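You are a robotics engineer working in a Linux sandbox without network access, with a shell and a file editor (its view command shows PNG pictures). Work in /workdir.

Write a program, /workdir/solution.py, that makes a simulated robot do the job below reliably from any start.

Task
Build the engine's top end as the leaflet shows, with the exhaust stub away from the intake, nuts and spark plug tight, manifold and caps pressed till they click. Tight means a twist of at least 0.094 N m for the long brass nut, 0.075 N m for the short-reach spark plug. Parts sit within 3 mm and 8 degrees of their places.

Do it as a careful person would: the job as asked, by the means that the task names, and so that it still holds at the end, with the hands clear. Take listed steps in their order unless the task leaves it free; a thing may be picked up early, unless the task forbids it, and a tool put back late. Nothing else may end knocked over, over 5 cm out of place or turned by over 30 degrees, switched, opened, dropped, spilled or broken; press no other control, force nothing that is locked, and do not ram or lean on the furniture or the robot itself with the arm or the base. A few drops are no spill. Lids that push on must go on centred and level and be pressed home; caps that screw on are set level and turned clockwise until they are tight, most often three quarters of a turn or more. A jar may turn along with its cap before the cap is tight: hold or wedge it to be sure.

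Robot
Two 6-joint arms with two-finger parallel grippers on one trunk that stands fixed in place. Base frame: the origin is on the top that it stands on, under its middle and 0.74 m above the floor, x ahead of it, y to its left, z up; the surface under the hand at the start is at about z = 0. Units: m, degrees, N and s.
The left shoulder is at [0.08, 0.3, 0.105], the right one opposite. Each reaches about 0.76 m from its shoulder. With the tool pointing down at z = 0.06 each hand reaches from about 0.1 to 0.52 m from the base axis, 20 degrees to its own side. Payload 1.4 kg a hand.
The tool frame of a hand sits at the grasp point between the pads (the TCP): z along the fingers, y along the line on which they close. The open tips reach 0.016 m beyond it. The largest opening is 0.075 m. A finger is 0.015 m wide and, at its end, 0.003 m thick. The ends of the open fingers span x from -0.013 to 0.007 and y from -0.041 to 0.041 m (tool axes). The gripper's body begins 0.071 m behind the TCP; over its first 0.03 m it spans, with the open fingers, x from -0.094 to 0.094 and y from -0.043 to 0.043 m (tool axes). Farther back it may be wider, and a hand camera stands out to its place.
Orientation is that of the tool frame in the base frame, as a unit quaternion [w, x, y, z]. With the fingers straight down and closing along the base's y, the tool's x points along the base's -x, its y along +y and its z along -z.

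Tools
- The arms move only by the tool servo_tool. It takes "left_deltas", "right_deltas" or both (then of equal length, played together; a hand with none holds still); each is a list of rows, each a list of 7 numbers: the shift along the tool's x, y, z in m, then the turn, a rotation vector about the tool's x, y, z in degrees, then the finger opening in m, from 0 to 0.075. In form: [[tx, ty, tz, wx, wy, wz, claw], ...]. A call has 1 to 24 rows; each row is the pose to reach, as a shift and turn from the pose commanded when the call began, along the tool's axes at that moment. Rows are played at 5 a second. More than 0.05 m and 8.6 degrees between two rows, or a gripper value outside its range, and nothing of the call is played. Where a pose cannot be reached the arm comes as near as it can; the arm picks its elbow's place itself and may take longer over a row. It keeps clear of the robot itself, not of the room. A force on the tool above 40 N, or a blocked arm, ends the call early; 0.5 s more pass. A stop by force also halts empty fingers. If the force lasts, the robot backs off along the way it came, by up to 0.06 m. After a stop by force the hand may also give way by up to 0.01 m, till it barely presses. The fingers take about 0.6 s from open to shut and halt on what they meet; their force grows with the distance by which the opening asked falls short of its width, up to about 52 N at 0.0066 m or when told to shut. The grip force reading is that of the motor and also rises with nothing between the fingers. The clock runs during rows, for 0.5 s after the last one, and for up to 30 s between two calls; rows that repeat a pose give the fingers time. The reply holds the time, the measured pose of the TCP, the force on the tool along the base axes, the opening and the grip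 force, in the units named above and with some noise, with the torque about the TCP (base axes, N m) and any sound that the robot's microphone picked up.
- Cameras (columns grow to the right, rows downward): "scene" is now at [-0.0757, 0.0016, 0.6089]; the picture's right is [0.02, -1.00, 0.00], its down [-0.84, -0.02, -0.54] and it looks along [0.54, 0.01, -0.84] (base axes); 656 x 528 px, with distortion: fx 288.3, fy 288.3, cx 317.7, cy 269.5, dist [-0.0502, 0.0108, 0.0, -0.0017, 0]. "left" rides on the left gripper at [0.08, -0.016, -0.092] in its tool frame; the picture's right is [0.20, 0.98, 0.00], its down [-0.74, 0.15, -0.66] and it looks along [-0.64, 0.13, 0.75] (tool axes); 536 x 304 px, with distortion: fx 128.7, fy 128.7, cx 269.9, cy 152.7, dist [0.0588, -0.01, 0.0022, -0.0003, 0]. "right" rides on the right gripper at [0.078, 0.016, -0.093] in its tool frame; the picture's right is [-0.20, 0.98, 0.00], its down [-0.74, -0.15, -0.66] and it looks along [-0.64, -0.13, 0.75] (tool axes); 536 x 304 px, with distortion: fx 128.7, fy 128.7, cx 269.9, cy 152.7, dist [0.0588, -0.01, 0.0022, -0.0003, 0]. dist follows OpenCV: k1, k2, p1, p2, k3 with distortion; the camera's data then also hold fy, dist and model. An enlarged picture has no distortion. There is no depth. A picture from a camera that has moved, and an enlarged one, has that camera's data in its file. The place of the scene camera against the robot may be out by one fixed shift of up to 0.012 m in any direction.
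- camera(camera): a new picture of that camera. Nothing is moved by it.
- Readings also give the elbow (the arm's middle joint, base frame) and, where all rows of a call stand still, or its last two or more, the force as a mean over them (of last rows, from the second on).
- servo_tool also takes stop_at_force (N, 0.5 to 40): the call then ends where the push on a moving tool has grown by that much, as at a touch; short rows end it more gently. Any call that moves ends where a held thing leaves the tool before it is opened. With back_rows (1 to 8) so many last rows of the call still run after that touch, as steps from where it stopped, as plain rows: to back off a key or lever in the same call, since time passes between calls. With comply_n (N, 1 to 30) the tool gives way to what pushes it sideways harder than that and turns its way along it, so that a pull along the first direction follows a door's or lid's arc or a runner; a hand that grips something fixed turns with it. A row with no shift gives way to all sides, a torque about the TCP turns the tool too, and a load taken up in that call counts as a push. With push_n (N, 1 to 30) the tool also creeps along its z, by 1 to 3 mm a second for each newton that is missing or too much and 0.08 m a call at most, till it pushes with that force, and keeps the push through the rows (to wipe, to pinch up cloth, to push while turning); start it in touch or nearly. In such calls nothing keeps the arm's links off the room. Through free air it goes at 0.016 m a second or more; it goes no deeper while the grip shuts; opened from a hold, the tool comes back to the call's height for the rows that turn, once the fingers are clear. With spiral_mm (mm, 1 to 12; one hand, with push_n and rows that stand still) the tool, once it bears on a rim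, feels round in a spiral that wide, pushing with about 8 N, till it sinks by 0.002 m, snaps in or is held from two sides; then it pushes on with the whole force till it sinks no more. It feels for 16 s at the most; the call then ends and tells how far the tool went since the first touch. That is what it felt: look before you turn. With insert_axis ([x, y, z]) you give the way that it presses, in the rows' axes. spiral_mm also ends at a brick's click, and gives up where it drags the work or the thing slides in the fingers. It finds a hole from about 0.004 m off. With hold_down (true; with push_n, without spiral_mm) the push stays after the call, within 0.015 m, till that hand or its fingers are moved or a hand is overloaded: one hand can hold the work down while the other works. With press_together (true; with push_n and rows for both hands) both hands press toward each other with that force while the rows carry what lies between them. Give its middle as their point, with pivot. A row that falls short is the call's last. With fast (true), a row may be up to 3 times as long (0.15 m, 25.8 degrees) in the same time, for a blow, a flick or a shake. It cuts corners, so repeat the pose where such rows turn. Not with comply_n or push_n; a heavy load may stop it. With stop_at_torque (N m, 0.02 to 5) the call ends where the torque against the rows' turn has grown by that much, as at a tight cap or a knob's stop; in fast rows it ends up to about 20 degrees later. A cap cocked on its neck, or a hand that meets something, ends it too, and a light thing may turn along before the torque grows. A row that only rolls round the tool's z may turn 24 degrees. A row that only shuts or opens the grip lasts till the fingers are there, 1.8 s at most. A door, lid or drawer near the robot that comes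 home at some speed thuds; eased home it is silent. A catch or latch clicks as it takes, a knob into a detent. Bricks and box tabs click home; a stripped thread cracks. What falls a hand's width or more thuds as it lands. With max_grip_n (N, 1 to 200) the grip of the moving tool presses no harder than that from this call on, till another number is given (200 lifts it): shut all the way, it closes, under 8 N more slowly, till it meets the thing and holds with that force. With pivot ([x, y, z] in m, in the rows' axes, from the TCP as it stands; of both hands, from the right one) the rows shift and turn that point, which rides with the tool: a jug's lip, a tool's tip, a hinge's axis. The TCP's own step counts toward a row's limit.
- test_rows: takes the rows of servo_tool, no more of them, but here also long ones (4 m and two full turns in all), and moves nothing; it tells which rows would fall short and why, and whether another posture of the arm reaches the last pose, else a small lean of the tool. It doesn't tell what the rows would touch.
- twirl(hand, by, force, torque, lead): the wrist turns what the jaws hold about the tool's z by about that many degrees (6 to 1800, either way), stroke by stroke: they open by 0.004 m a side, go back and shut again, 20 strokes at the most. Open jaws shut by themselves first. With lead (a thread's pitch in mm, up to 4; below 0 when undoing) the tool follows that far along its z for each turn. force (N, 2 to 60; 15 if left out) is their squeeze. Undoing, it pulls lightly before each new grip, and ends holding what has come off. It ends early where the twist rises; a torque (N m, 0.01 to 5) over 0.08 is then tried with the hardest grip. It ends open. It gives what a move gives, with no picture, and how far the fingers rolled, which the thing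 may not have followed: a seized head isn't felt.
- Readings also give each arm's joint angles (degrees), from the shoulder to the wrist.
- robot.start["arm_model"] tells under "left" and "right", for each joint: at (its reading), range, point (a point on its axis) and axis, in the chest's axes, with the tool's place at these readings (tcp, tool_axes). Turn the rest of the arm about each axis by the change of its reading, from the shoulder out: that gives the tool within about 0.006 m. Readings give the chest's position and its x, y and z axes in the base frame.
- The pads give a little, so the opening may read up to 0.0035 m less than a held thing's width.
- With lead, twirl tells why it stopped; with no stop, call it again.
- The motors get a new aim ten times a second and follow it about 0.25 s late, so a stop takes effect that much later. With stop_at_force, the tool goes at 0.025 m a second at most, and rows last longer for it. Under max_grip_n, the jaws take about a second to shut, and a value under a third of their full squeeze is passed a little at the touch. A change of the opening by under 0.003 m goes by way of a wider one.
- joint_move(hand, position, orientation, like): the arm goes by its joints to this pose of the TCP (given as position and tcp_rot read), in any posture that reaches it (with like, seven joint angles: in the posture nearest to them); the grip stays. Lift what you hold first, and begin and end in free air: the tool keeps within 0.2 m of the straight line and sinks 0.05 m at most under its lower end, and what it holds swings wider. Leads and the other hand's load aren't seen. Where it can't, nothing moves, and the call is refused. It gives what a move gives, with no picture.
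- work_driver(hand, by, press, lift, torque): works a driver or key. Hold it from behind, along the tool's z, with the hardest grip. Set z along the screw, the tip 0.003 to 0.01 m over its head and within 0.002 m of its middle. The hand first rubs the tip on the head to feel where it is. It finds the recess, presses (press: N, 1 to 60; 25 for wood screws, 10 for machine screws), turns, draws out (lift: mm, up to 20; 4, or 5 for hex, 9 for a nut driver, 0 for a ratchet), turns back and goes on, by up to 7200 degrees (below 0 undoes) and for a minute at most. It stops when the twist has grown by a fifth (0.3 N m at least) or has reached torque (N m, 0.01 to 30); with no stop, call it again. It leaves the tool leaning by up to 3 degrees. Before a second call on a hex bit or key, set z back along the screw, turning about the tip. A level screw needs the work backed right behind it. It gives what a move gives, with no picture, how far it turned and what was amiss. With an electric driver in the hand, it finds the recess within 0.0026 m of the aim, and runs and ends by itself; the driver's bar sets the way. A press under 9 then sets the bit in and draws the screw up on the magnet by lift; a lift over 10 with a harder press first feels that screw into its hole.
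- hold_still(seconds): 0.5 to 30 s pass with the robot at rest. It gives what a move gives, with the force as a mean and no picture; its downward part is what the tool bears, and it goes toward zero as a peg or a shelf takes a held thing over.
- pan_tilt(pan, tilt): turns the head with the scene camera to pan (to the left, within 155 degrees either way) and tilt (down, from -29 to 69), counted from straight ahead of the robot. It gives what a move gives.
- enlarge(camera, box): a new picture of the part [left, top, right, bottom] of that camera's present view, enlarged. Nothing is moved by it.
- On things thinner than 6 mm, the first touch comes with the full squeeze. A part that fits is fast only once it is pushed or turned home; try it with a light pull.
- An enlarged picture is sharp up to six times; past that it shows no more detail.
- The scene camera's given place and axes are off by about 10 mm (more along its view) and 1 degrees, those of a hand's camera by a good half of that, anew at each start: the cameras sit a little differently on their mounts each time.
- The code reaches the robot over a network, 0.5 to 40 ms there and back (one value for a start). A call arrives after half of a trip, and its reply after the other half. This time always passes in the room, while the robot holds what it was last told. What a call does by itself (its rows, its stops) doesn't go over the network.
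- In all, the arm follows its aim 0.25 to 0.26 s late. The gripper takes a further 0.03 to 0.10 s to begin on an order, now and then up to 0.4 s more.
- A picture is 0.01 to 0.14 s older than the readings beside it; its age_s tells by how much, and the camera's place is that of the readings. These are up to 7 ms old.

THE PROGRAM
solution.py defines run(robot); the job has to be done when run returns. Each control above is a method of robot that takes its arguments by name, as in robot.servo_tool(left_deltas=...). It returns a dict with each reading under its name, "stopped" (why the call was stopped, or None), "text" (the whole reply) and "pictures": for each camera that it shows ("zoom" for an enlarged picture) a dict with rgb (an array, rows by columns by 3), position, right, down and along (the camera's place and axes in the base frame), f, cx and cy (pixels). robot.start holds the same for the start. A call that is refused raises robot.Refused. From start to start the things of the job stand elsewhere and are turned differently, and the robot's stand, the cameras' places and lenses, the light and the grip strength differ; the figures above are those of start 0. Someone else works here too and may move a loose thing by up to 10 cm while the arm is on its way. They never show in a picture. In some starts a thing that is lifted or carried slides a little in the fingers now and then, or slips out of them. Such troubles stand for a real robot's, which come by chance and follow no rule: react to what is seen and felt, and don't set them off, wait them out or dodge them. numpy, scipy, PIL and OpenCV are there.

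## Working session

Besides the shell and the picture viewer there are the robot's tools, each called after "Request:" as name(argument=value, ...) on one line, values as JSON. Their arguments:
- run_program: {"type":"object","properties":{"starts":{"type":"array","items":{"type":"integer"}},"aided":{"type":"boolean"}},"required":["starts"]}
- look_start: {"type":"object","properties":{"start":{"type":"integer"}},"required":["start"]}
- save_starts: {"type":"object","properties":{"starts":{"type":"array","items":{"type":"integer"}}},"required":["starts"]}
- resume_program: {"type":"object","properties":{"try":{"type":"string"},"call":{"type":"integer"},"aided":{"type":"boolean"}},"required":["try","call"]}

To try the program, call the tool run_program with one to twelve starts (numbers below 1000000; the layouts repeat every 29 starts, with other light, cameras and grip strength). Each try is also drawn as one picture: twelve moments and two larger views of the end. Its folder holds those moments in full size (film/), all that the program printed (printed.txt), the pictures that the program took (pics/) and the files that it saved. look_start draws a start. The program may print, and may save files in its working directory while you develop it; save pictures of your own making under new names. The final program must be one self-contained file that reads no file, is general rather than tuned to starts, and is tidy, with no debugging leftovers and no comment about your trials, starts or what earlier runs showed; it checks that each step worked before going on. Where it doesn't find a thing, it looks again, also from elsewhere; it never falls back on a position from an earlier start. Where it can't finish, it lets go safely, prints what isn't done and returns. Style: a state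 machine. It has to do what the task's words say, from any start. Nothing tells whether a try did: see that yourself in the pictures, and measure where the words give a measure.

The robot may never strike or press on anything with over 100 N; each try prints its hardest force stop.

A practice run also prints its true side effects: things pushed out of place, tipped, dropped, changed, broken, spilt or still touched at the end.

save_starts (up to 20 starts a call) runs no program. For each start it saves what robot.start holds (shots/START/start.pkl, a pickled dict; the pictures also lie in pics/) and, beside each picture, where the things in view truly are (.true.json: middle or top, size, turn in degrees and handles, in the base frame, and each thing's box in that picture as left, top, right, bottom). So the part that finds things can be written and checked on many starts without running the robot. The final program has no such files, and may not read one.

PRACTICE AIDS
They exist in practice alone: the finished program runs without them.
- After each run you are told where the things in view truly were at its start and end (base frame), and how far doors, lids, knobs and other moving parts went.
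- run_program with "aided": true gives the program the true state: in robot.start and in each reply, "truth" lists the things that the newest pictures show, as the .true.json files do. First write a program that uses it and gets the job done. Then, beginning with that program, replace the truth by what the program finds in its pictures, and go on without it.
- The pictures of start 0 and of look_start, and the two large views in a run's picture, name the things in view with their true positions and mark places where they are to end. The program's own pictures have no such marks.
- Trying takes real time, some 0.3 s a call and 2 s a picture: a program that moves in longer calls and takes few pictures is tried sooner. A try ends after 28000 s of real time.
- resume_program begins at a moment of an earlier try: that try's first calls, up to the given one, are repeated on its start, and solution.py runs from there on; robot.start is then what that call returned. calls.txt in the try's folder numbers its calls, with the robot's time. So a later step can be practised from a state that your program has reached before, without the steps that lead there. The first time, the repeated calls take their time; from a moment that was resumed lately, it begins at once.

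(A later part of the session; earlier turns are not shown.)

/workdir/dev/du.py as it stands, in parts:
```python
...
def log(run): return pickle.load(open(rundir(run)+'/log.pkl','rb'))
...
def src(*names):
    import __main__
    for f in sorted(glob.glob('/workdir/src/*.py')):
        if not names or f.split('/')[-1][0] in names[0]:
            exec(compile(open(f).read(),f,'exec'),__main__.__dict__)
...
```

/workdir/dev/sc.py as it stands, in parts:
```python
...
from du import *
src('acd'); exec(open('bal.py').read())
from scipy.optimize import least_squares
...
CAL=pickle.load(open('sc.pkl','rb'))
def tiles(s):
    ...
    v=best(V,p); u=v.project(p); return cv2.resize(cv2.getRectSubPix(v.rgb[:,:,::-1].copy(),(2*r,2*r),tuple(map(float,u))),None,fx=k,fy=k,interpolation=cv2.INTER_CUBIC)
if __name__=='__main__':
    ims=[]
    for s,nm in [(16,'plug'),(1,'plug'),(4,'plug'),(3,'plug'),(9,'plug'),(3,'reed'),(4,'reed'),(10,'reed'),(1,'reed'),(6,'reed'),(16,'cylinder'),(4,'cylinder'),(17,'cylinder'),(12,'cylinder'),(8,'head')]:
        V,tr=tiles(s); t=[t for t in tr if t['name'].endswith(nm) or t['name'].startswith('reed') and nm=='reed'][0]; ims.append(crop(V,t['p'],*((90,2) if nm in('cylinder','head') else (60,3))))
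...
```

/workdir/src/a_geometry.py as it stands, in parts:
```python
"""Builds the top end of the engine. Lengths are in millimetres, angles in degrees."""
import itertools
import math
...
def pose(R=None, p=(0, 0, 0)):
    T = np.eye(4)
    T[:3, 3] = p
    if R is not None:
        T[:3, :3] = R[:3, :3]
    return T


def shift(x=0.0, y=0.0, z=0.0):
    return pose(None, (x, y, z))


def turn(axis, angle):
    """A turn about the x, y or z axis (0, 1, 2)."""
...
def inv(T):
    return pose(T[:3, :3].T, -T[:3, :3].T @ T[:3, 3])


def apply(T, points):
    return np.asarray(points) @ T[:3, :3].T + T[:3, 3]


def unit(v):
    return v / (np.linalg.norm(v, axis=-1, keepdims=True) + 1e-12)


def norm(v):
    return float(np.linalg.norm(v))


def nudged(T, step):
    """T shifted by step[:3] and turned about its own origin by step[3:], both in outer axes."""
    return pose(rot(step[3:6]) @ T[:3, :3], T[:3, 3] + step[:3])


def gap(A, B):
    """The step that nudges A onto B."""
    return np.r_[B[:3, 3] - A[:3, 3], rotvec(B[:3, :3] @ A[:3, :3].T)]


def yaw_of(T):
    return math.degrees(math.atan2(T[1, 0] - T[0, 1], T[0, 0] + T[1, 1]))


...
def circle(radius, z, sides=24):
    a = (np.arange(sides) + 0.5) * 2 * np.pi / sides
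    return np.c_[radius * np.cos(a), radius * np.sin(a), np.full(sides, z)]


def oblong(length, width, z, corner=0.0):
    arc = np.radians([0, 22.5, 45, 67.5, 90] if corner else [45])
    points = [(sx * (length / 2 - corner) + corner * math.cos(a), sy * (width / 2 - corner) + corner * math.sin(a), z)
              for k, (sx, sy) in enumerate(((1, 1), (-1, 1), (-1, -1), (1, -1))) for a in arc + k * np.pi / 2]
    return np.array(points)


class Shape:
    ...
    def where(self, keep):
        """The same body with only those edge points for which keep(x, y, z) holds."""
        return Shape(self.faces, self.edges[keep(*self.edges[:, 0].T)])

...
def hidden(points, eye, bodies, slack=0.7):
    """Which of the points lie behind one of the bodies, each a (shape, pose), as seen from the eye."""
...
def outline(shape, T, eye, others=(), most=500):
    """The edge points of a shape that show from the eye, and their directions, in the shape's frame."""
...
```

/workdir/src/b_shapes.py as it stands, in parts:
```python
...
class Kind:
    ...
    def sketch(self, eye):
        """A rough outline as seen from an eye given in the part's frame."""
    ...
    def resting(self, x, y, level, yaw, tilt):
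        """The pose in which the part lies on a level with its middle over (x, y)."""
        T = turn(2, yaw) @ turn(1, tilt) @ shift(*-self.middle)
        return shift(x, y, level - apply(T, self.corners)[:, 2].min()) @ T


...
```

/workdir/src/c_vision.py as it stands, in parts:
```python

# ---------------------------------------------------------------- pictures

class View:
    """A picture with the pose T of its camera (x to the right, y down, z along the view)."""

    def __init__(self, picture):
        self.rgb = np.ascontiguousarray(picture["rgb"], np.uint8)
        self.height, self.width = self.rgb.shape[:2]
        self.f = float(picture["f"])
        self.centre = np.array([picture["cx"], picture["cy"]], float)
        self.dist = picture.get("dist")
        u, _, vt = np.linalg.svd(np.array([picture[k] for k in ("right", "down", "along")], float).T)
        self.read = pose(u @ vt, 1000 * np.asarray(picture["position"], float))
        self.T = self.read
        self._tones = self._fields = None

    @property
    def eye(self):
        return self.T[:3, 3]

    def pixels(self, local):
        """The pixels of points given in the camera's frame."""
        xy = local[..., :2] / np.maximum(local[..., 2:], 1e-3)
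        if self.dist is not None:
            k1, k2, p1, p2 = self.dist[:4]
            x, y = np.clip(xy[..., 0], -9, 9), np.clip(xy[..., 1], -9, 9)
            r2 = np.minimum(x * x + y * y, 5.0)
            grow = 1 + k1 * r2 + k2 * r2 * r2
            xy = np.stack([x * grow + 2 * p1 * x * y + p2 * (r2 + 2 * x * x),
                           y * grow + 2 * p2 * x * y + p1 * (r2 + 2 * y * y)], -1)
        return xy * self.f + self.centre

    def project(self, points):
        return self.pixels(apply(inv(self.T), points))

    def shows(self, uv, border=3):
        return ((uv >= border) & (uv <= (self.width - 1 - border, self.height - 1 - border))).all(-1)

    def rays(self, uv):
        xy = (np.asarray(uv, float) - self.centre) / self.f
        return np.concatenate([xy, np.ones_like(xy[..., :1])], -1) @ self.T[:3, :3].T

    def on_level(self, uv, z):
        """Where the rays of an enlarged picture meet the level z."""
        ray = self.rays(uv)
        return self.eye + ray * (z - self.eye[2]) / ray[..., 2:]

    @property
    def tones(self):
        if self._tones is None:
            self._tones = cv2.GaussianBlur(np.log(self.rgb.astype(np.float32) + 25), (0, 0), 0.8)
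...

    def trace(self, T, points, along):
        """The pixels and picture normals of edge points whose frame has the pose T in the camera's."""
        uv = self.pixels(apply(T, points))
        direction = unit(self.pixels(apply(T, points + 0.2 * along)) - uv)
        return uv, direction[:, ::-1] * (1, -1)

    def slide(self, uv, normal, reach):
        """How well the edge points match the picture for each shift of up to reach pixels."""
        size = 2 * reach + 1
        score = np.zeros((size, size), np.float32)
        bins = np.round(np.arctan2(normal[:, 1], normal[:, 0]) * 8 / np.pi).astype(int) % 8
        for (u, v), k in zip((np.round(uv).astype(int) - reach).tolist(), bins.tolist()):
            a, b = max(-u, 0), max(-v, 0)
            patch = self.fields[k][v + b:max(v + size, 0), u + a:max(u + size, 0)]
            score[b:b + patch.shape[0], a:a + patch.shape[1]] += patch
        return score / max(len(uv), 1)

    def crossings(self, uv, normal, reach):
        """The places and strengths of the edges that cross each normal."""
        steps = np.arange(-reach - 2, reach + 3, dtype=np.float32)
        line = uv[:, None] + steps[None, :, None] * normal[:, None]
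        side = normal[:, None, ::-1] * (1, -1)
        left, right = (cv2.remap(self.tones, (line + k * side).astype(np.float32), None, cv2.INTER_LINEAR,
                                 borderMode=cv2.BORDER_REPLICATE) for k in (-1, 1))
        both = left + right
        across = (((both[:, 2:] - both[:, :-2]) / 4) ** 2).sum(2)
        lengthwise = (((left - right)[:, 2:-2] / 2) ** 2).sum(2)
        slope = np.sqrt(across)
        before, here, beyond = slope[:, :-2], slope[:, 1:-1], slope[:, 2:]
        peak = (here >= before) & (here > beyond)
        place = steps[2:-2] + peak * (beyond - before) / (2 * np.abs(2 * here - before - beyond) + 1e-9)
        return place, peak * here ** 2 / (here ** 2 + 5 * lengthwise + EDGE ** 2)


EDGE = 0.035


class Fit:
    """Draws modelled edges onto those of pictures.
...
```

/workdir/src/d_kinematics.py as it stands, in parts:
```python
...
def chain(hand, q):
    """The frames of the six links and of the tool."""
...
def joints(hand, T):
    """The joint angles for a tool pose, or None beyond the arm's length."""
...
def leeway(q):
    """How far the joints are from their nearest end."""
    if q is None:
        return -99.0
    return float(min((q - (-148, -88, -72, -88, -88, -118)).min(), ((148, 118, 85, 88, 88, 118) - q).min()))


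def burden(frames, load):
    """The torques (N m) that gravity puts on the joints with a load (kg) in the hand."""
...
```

```bash
cd /workdir; python - <<'E'
s=open('src/c_vision.py').read()
old=s[s.index("    @property\n    def fields"):s.index("    def trace")]
new='''    @property
    def fields(self):
        """For eight directions, how clearly an edge with that normal passes each pixel."""
        if self._fields is None:
            gx, gy = (cv2.Sobel(self.tones, cv2.CV_32F, k, 1 - k, scale=1 / 8) for k in (1, 0))
            total = np.ones((1, 3), np.float32)
            xx, yy, xy = (cv2.transform(each, total) for each in (gx * gx, gy * gy, gx * gy))
            power = xx + yy + 1e-9
            strength = power / (power + EDGE ** 2)
            c, s = (xx - yy) / power, 2 * xy / power
            self._fields = np.zeros((8, self.height + 2 * FRAME, self.width + 2 * FRAME), np.int8)
            for k in range(8):
                match = np.maximum(c * math.cos(k * math.pi / 4) + s * math.sin(k * math.pi / 4), 0)
                field = cv2.GaussianBlur(strength * match * match, (0, 0), 1.0)
                self._fields[k, FRAME:-FRAME, FRAME:-FRAME] = 100 * (field - 0.6 * cv2.blur(field, (13, 13)))
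        return self._fields

    def halved(self, times=1):
        if times <= 0:
            return self
        if self._half is None:
            self._half = copy.copy(self)
            self._half._take(cv2.pyrDown(self.rgb), self.f / 2, self.centre / 2)
        self._half.T = self.T
        return self._half.halved(times - 1)

'''
s=s.replace(old,new)
old=s[s.index("    def __init__(self, picture)"):s.index("    @property\n    def eye")]
s=s.replace(old,'''    def __init__(self, picture):
        self._take(picture["rgb"], float(picture["f"]), np.array([picture["cx"], picture["cy"]], float))
        self.dist = picture.get("dist")
        u, _, vt = np.linalg.svd(np.array([picture[k] for k in ("right", "down", "along")], float).T)
        self.read = pose(u @ vt, 1000 * np.asarray(picture["position"], float))
        self.T = self.read
        self.near = []

    def _take(self, rgb, f, centre):
        self.rgb, self.f, self.centre = np.ascontiguousarray(rgb, np.uint8), f, centre
        self.height, self.width = self.rgb.shape[:2]
        self._tones = self._fields = self._half = None

''')
old=s[s.index("        size = 2 * reach + 1"):s.index("    def crossings")]
s=s.replace(old,'''        seen = self.shows(uv, reach - FRAME + 1)
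        bins = np.round(np.arctan2(normal[seen, 1], normal[seen, 0]) * 8 / np.pi).astype(int) % 8
        u, v = (np.round(uv[seen]).astype(int) + FRAME - reach).T
        windows = np.lib.stride_tricks.sliding_window_view(self.fields, (2 * reach + 1,) * 2, (1, 2))
        return windows[bins, v, u].sum(0, np.int16 if len(u) < 320 else np.int32) / np.float32(100 * max(len(uv), 1))

''')
s=s.replace("EDGE = 0.035\n",'''def peak(scores):
    """The best of the scores that View.slide gives, and its shift."""
    v, u = np.unravel_index(scores.argmax(), scores.shape)
    return float(scores[v, u]), np.array([u, v]) - len(scores) // 2
''').replace("pictures\n\nclass View","pictures\n\nEDGE = 0.035\nFRAME = 100\n\n\nclass View")
s=s.replace('"""A picture with the pose T of its camera (x to the right, y down, z along the view)."""','"""A picture with the pose T of its camera (x to the right, y down) and the bodies near its lens."""')
open('src/c_vision.py','w').write(s)
s=open('src/a_geometry.py').read().replace("import itertools","import copy\nimport itertools"); open('src/a_geometry.py','w').write(s)
E
cat >> src/d_kinematics.py <<'E'


class Calibration:
    """A Kalman filter for where the bench stands and for how cameras and joints differ from their readings.

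    It holds the bench's shift and turn, the scene camera's error and, for each arm, the joints' offsets, their
    sag under load, their play and the error of the tool's frame."""

    FIRST = {"left": 10, "right": 34}
    PLAY = np.array([0.09, 0.07, 0.09, 0.12, 0.15, 0.15])

    def __init__(self):
        self.x = np.r_[np.zeros(10), np.tile(np.r_[np.zeros(6), 0, 0.02, 0.03, 0.39, 0.26, 0.14, np.zeros(12)], 2)]
        arm = np.r_[1.2, 0.7, 1.2, 2, 1.7, 2, 0.01, 0.04, 0.08, 0.25, 0.4, 0.2, self.PLAY, [0.9] * 3, [0.25] * 3]
        self.P = np.diag(np.r_[30, 30, 0.3, 3, 10, 10, 15, 1.2, 1.2, 1.2, arm, arm] ** 2)

    def bench(self):
        """The bench's pose in the robot's base frame."""
        return shift(*self.x[:3]) @ turn(2, self.x[3])

    def head(self, read):
        """The scene camera's pose in the base frame."""
        return read @ nudged(np.eye(4), self.x[4:10])

    def _errors(self, hand, q, load):
        offset, sag, play, tool = self.x[self.FIRST[hand]:][:24].reshape(4, 6)
        return offset + play + sag * burden(chain(hand, q), load), nudged(np.eye(4), tool)

    def frames(self, hand, q, load=0.0):
        """The links and the tool in the bench's frame at these readings."""
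        error, tool = self._errors(hand, q, load)
        frames = inv(self.bench()) @ chain(hand, q + error)
        frames[-1] = frames[-1] @ tool
        return frames

    def reading(self, hand, T, load=0.0):
        """The joint readings at which the tool has a pose on the bench, or None out of reach."""
        q = joints(hand, self.bench() @ T @ inv(nudged(np.eye(4), self.x[self.FIRST[hand] + 18:][:6])))
        if leeway(q) < -8:
            return q
        return q - self._errors(hand, q - self.x[self.FIRST[hand]:][:6], load)[0]

    def moved(self, hand, travel):
        """Forgets the play of joints that have moved."""
        at = self.FIRST[hand] + 12 + np.arange(6)
        kept = np.ones(len(self.x))
        kept[at] = np.exp(-np.abs(travel) / 12)
        self.x, self.P = self.x * kept, self.P * np.outer(kept, kept)
        self.P[at, at] += (1 - kept[at] ** 2) * self.PLAY ** 2

    def slopes(self, camera):
        """How the pose that camera() gives changes with the filter's state."""
        now, x, columns = camera(), self.x, []
        for step in 0.01 * np.eye(len(x)):
            self.x = x + step
            columns.append(gap(now, camera()) / 0.01)
        self.x = x
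        return np.array(columns).T

    def spread(self, J):
        return J @ self.P @ J.T + np.diag(np.tile([0.02] * 3 + [0.002] * 3, len(J) // 6) ** 2)

    def learn(self, J, fit):
        spread, information = self.spread(J), fit.information / 4
        self.x = self.x + self.P @ J.T @ np.linalg.solve(spread, fit.x)
        gain = self.P @ J.T @ np.linalg.solve(np.eye(len(J)) + information @ spread, information)
        self.P = self.P - gain @ J @ self.P
        self.P = (self.P + self.P.T) / 2
E
cat > src/e_world.py <<'E'


# ---------------------------------------------------------------- what stands where

def solid(points, top=None):
    """An upright box or cylinder round the points: middle, direction, half sides, rounding and top."""
    flat = np.ascontiguousarray(points[:, :2], np.float32)
    top = points[:, 2].max() if top is None else top
    (x, y), (length, width), angle = cv2.minAreaRect(flat)
    centre, radius = cv2.minEnclosingCircle(flat)
    if math.pi * radius ** 2 < length * width:
        return [*centre, 1, 0, 0, 0, radius, top]
    return [x, y, math.cos(math.radians(angle)), math.sin(math.radians(angle)), length / 2, width / 2, 0, top]


def stepped(points, shares=(0, 0.3, 0.5, 0.7)):
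    """Solids that follow a body where it narrows toward its top."""
    low, high = points[:, 2].min(), points[:, 2].max()
    solids = []
    for lower, upper in zip(shares, (*shares[1:], 1)):
        step = solid(points[points[:, 2] >= low + lower * (high - low)], low + upper * (high - low))
        if solids and sum(step[4:7]) > sum(solids[-1][4:7]) - 1.5:
            solids[-1][7] = step[7]
        else:
            solids.append(step)
    return solids


def beside(solids, points):
    """How far each point is from each solid, seen from above."""
    x, y, c, s, a, b, rounding, _ = solids.T[:, :, None]
    dx, dy = points[:, 0] - x, points[:, 1] - y
    u, v = np.abs(c * dx + s * dy) - a, np.abs(c * dy - s * dx) - b
    return np.sqrt(np.maximum(u, 0) ** 2 + np.maximum(v, 0) ** 2) + np.minimum(np.maximum(u, v), 0) - rounding


def distances(solids, points, far=40.0):
    """How far each point is from the nearest solid or the table."""
    low, high = points.min(0), points.max(0)
    close = beside(solids, (low + high)[None] / 2)[:, 0] < far + norm((high - low)[:2]) / 2
    solids = solids[close & (solids[:, 7] > low[2] - far)].astype(np.float32)
    points = points.astype(np.float32)
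    side, over = beside(solids, points), points[:, 2] - solids[:, 7:]
    apart = np.where((side > 0) & (over > 0), np.sqrt(side * side + over * over), np.maximum(side, over))
    return np.minimum(apart.min(0, initial=far), points[:, 2])


FIXED = np.array([solid(piece.faces.reshape(-1, 3)) for piece in FIXTURES + NEIGHBOURS]
                 + [[x + dx, y + dy, 1, 0, 0, 0, (outer - inner) / 2, top] for x, y, outer, inner, top in HOLDERS
                    for dx, dy, _ in circle((outer + inner) / 2, 0, int(outer))])
FLOORS = FIXED[(FIXED[:, 7] < 18) & (FIXED[:, 4:6].max(1) > 30)]


class Part:
    def __init__(self, kind, T, score):
        self.kind, self.T, self.score = kind, T, score
        self.seat = None
        self.setbacks = 0

    @property
    def middle(self):
        return apply(self.T, self.kind.middle)


class World:
    """The bench with the parts that are known to lie on it or to sit on the engine."""

    def __init__(self):
        self.calibration = Calibration()
        self.leaflet = None
        self.parts = []

    @property
    def base(self):
        return inv(self.calibration.bench())

    def loose(self, kind):
        return [part for part in self.parts if part.kind is kind and part.seat is None]

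    def bodies(self, but=None):
        return [(BENCH, np.eye(4))] + [(part.kind.shape, part.T) for part in self.parts if part is not but]

    def furniture(self):
        """The solids of everything but the parts."""
        robot = [circle(52, 60), circle(42, 130), circle(24, 330) - (8, 0, 0), circle(40, 700) - (50, 0, 0)]
        robot += [ring + (60, y, 0) for y in (-300, 300) for ring in (circle(45, 140), oblong(68, 200, 2))]
        board = [oblong(200 - x, 435, 1.74 * (x + 10)) + (100 + x / 2 - 3, 0, 0) for x in range(0, 150, 10)]
        return np.r_[FIXED, [solid(apply(self.base, ring)) for ring in robot],
                     [solid(apply(self.leaflet, ring)) for ring in board]]

    def solids(self, but=None):
        parts = [step for part in self.parts if part is not but for step in stepped(apply(part.T, part.kind.skin))]
        return np.r_[self.furniture(), np.reshape(parts, (-1, 8))]

    def level(self, point, margin=0.0):
        """The height of the table, board or rail under a point."""
        return float(FLOORS[beside(FLOORS, point[None])[:, 0] < margin, 7].max(initial=0))
E
cat > src/f_seeing.py <<'E'


# ---------------------------------------------------------------- finding things in pictures

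def aligned(view, points, along, centre, reach, rolls, depths):
    """Likely poses of the view's camera, from sliding the edges over the picture."""
    ahead, found = unit(centre - view.eye), []
    for roll, depth in itertools.product(rolls, depths):
        T = nudged(view.T, np.r_[ahead * depth, ahead * roll])
        score, moved = peak(view.slide(*view.trace(inv(T), points, along), reach))
        found.append((score, T @ shift(*(-moved * apply(inv(T), centre)[2] / view.f))))
    return [T for _, T in sorted(found, key=lambda each: -each[0])[:5]]


def relocate(view, shape, others, centre):
    """The best pose for the camera of a view in which the shape is only roughly where it is expected."""
    points, along = outline(shape, np.eye(4), view.eye, others, 900)
    tried = []
    for T in aligned(view.halved(), points[::2], along[::2], centre, 40, (-6, -3, 0, 3, 6), (-20, 0, 20)):
        fit = Fit([(view, points, along, lambda x, T=T: inv(nudged(T, x)))], [20] * 3 + [5] * 3, 12)
        tried.append((fit.score, nudged(T, fit.x)))
    return max(tried, key=lambda each: each[0])


def about(T, middle):
    """The poses that small steps about a point of it give to a frame, as a function of the step."""
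    centred, back = T @ shift(*middle), shift(*-np.asarray(middle))
    return lambda x: nudged(centred, x) @ back


def match(view, kind, T, spread, others, reach=5):
    """Fits a part to a picture. Gives how well it shows there, and its pose."""
    place, start, score = about(T, kind.middle), None, 0.0
    for width in (reach, 3):
        points, along = outline(kind.shape, T, view.eye, most=260)
        spots = apply(T, points)
        seen = view.shows(view.project(spots)) & ~hidden(spots, view.eye, others, 2.5)
        if seen.sum() < max(12, 0.3 * len(seen)):
            return 0.0, T
        fit = Fit([(view, points[seen], along[seen], lambda x: inv(view.T) @ place(x))], spread, width, start)
        T, start, score = place(fit.x), fit.x, fit.score * min(1.0, 0.55 + 0.6 * seen.mean())
        if score < 0.25:
            break
    return score, T


def tint(view, kind, T, others):
    """The part's brightness, redness and yellowness against the wood round it, as logarithms."""
    points = apply(T, kind.middle + 0.85 * (kind.skin[::1 + len(kind.skin) // 150] - kind.middle))
    uv = view.project(points[~hidden(points, view.eye, others)])
    u, v = uv[view.shows(uv)].round().astype(int).T
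    if not len(u):
        return np.zeros(3)
    mix = np.array([[1 / 3, 1, 0], [1 / 3, -1, 1], [1 / 3, 0, -1]])
    all_over = np.log(view.rgb[::6, ::6].reshape(-1, 3) + 8.0) @ mix
    wood = all_over[all_over[:, 1:].sum(1) >= np.median(all_over[:, 1:].sum(1))]
    return np.median(np.log(view.rgb[v, u] + 8.0) @ mix, 0) - np.median(wood, 0)


def hunt(world, view, kind, tilts, allowed):
    """Poses at which the picture has edges like those of a part at rest, with rough scores."""
    cell, found = 0.12 * view.f, []
    spans = [(np.arange(n) + 0.5) * size / n for size in (view.width, view.height) for n in [math.ceil(size / cell)]]
    pixels = np.array(list(itertools.product(*spans)))
    spots = view.on_level(pixels[view.rays(pixels)[:, 2] < -0.25], 6 + kind.height / 3)
    for x, y, z in spots[allowed(spots, 0.1 * np.linalg.norm(spots - view.eye, axis=1))]:
        across = 2 * kind.radius * view.f / apply(inv(view.T), (x, y, z))[2]
        small = view.halved(round(math.log2(across / 42)))
        reach = min(int(0.06 * small.f) + 2, 70)
        for tilt in tilts:
            period = kind.period if tilt % 180 == 0 else 180 if kind.reversible and tilt == 90 else 360
            for yaw in range(0, period or 1, 12 if kind.radius > 30 else 45 if kind is WASHER else 20):
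                T = kind.resting(x, y, 6, yaw, tilt)
                edges = small.trace(inv(view.T) @ T, *kind.sketch(apply(inv(T), view.eye)))
                score, moved = peak(small.slide(*edges, reach))
                found.append((score, small, small.project(apply(T, kind.middle)) + moved, yaw, tilt))
    poses = []
    for score, small, uv, yaw, tilt in sorted(found, key=lambda each: -each[0])[:40]:
        lift = apply(kind.resting(0, 0, 0, yaw, tilt), kind.middle)[2]
        for level in (17, 9, 8, 0):
            spot = small.on_level(uv, level + lift)
            if world.level(spot, 0.5 * kind.radius if level == 17 and kind.height < 2 else 0) >= level:
                if allowed(spot[None], 0)[0]:
                    poses.append((score, view, kind.resting(*spot[:2], level, yaw, tilt)))
                break
    return poses


def sightings(world, views, kind, tilts, allowed, most):
    """Parts of a kind that the pictures may show, the likeliest first."""
    rough = sorted((each for view in views for each in hunt(world, view, kind, tilts, allowed)), key=lambda e: -e[0])
    tried, parts = [], []
    for _, view, T in rough:
        spot = apply(T, kind.middle)
        if len(tried) < most and sum(norm(spot - other) < kind.radius for other in tried) < 3:
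            tried.append(spot)
            others = world.bodies() + view.near
            rocking = 5 if kind.height < 2 else 0.3 if abs(T[2, 2]) > 0.99 else 3
            score, T = match(view, kind, T, (4, 4, 0.5 * rocking, rocking, rocking, 12), others, 8 if kind.radius > 20 else 4)
            parts.append(Part(kind, T, score))
            parts[-1].tint, parts[-1].view, parts[-1].rough = tint(view, kind, T, others), view, _
    return sorted(parts, key=lambda part: -part.score)
E
cd dev; cat > d1.py <<'E'
import os; os.environ['OMP_NUM_THREADS']='1'; os.environ['OPENBLAS_NUM_THREADS']='1'
exec(open('sc.py').read().split("if __name__")[0].replace("src('acd')","src('abcdef')"))
import time
NM={DOWEL:'hollow',NUT:'long',WASHER:'thick',BASE_GASKET:'green',HEAD_GASKET:'copper',CYLINDER:'finned',HEAD:'cylinder',SUPPRESSOR:'orange',REED:'reed',PLUG:'short',MANIFOLD:'intake',DUST_CAP:'red'}
for s in map(int,sys.argv[1:]):
    V,tr=tiles(s); W=World(); W.calibration.x[:4]=[*CAL[s][0][:3,3],yaw_of(CAL[s][0])]; W.leaflet=shift(215,-10); t0=time.time()
    for k,n in ((CYLINDER,1),(HEAD,1),(BASE_GASKET,1),(HEAD_GASKET,1),(MANIFOLD,1),(DUST_CAP,1),(SUPPRESSOR,1),(PLUG,1),(REED,1),(NUT,4),(WASHER,4),(DOWEL,2)):
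        S=W.solids(); S=S[S[:,7]>18]
        ps=sightings(W,V,k,(0,),lambda p,m:beside(S,p).min(0)>-m,6+4*n); keep=[]
        for p in ps:
            if all(norm(p.middle-o.middle)>k.radius for o in keep): keep.append(p)
        T=[t for t in tr if t['name'].startswith(NM[k])]
        print(s,k.name[:9],[t['tilt'] for t in T if t['tilt']] or '',' | '.join('%s %.2f %.2f %s'%('T' if min([norm(t['p']-p.middle) for t in T]+[99])<12 else '-',p.score,p.rough,' '.join('%.1f'%x for x in p.tint)) for p in keep[:n+1]))
        W.parts+=[p for p in keep[:n] if p.score>0.5]
    print(time.time()-t0)
E
python d1.py 0 6 & python d1.py 9 16 > /tmp/o; wait; cat /tmp/o
```

```text
0 cylinder  T 0.85 0.31 -0.0 -0.2 -0.3 | - 0.33 0.32 -0.1 -0.1 0.0
0 head  T 0.81 0.25 -1.1 -0.2 -0.3 | - 0.23 0.22 0.1 -0.1 -0.0
0 base gask  T 0.86 0.36 0.0 -0.5 0.0 | - 0.63 0.32 -0.3 0.3 0.3
0 head gask  T 0.82 0.30 -0.3 0.3 0.3 | - 0.64 0.33 0.0 0.0 0.0
0 manifold  - 0.70 0.46 -0.6 -0.2 -0.3 | - 0.38 0.32 0.0 -0.0 0.1
0 red cap  - 0.78 0.46 -0.3 1.0 -0.1 | - 0.45 0.28 0.2 -0.2 -0.3
0 suppresso  - 0.81 0.46 -0.1 0.4 0.5 | - 0.34 0.26 -0.3 -0.2 -0.3
0 spark plu  T 0.49 0.25 0.3 -0.2 -0.2 | - 0.24 0.22 -0.0 -0.4 -0.5
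0 reed valv  T 0.59 0.34 0.1 -0.2 -0.2 | - 0.29 0.34 -0.2 0.0 0.1
0 nut  T 0.73 0.34 -0.5 0.2 0.6 | T 0.70 0.38 -0.5 0.1 0.5 | T 0.69 0.39 -0.4 0.1 0.5 | - 0.61 0.26 0.0 0.0 0.0 | - 0.41 0.25 0.1 -0.3 -0.3
0 washer [27] T 0.68 0.42 0.2 -0.1 -0.2 | T 0.64 0.38 0.1 -0.1 -0.2 | T 0.58 0.42 0.4 -0.2 -0.2 | - 0.48 0.33 -0.3 -0.4 -0.5 | - 0.42 0.34 0.0 0.0 0.0
0 dowel  T 0.65 0.43 -0.7 -0.1 -0.2 | T 0.58 0.42 -0.5 -0.2 -0.2 | - 0.52 0.37 -0.4 -0.1 0.0
10.057196140289307
6 cylinder  T 0.80 0.30 -0.1 -0.2 -0.3 | - 0.34 0.28 0.1 -0.1 -0.0
6 head  T 0.79 0.23 -0.7 -0.2 -0.3 | - 0.21 0.21 0.1 -0.1 -0.0
6 base gask  T 0.85 0.34 0.1 -0.6 0.0 | - 0.62 0.32 -0.3 0.3 0.3
6 head gask  T 0.82 0.30 -0.3 0.3 0.3 | - 0.66 0.34 0.0 0.0 0.0
6 manifold  - 0.61 0.26 -0.9 -0.2 -0.3 | - 0.38 0.31 -0.1 -0.0 0.1
6 red cap  - 0.78 0.49 -0.2 1.0 -0.1 | - 0.45 0.25 0.0 -0.2 -0.2
6 suppresso  T 0.83 0.53 -0.3 0.5 0.6 | - 0.47 0.30 0.3 -0.2 -0.3
6 spark plu  T 0.48 0.27 0.5 -0.2 -0.2 | - 0.27 0.25 -0.2 -0.1 -0.1
6 reed valv  T 0.64 0.39 0.3 -0.2 -0.3 | - 0.32 0.26 0.2 -0.1 0.0
6 nut  T 0.75 0.38 -0.5 0.1 0.4 | T 0.72 0.33 -0.3 0.1 0.4 | T 0.71 0.40 -0.4 0.1 0.4 | T 0.67 0.38 -0.6 0.1 0.5 | - 0.52 0.25 0.8 -0.2 -0.3
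6 washer  T 0.71 0.40 0.1 -0.1 -0.2 | T 0.65 0.40 0.2 -0.2 -0.2 | T 0.65 0.40 0.1 -0.1 -0.2 | T 0.64 0.38 0.1 -0.1 -0.2 | - 0.50 0.37 -0.6 -0.2 -0.2
6 dowel  T 0.72 0.47 -0.5 -0.2 -0.2 | T 0.70 0.49 -0.3 -0.2 -0.2 | - 0.55 0.35 -0.3 -0.2 -0.0
9.890212535858154
9 cylinder  T 0.76 0.35 -0.1 -0.2 -0.2 | - 0.33 0.25 -0.0 -0.1 0.0
9 head  T 0.80 0.26 -1.3 -0.2 -0.3 | - 0.19 0.20 0.1 -0.1 0.0
9 base gask  T 0.84 0.32 0.1 -0.6 0.0 | - 0.63 0.32 -0.3 0.3 0.3
9 head gask  T 0.86 0.31 -0.3 0.3 0.3 | - 0.64 0.31 0.0 0.0 0.0
9 manifold  - 0.67 0.42 -0.6 -0.2 -0.3 | - 0.39 0.32 0.0 -0.0 0.0
9 red cap  - 0.77 0.52 -0.2 1.0 -0.1 | - 0.50 0.31 -0.5 -0.1 0.0
9 suppresso  - 0.83 0.52 0.1 0.4 0.6 | - 0.32 0.28 -0.3 -0.2 -0.3
9 spark plu [5, 3, 4] - 0.56 0.29 0.3 -0.2 -0.2 | - 0.26 0.22 0.8 -0.2 -0.2
9 reed valv  T 0.65 0.41 0.1 -0.2 -0.2 | - 0.33 0.36 -0.0 -0.0 0.1
9 nut  T 0.77 0.26 -0.5 0.2 0.5 | T 0.76 0.37 -0.5 0.1 0.5 | T 0.71 0.40 -0.3 0.1 0.4 | T 0.70 0.36 -0.4 0.1 0.5 | - 0.43 0.26 0.1 -0.2 -0.2
9 washer [27] T 0.65 0.37 0.2 -0.2 -0.2 | T 0.64 0.38 0.2 -0.2 -0.2 | T 0.64 0.38 0.2 -0.1 -0.2 | T 0.62 0.50 0.1 -0.2 -0.2 | - 0.48 0.34 -0.3 -0.5 -0.5
9 dowel  - 0.44 0.33 -0.1 -0.3 0.0 | - 0.34 0.35 -0.0 -0.1 -0.0 | - 0.33 0.32 -0.1 -0.1 0.0
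9.569313049316406
16 cylinder  - 0.80 0.35 -0.0 -0.2 -0.3 | - 0.32 0.31 0.1 -0.1 0.0
16 head  - 0.75 0.27 -0.9 -0.2 -0.3 | - 0.21 0.21 0.1 -0.1 0.0
16 base gask  - 0.85 0.36 0.0 -0.6 0.0 | - 0.59 0.31 -0.3 0.3 0.3
16 head gask  - 0.78 0.30 -0.3 0.3 0.3 | - 0.45 0.27 0.5 -0.1 0.0
16 manifold  - 0.63 0.44 -0.4 -0.2 -0.3 | - 0.29 0.23 0.3 -0.1 0.0
16 red cap  - 0.76 0.48 -0.2 1.0 -0.1 | - 0.49 0.43 0.2 -0.2 -0.3
16 suppresso  T 0.85 0.37 -0.1 0.4 0.6 | - 0.43 0.32 0.1 -0.3 -0.3
16 spark plu [82] - 0.26 0.22 -0.2 -0.1 -0.1 | - 0.20 0.22 0.9 -0.2 -0.3
16 reed valv  T 0.79 0.42 0.2 -0.2 -0.3 | - 0.31 0.34 -0.2 0.0 0.1
16 nut [90] T 0.76 0.41 -0.4 0.1 0.6 | T 0.74 0.34 -0.3 0.1 0.4 | T 0.71 0.36 -0.4 0.1 0.4 | - 0.37 0.24 -0.5 -0.2 -0.2 | - 0.35 0.24 -0.7 -0.1 -0.2
16 washer  - 0.67 0.37 0.1 -0.2 -0.2 | - 0.62 0.40 0.1 -0.1 -0.2 | - 0.61 0.39 0.1 -0.1 -0.2 | - 0.58 0.36 0.1 -0.1 -0.2 | - 0.49 0.38 0.0 0.0 0.0
16 dowel  - 0.56 0.38 -0.9 -0.2 -0.2 | - 0.40 0.39 -0.6 -0.1 -0.2 | - 0.35 0.37 0.3 -0.1 0.0
8.883615970611572
```

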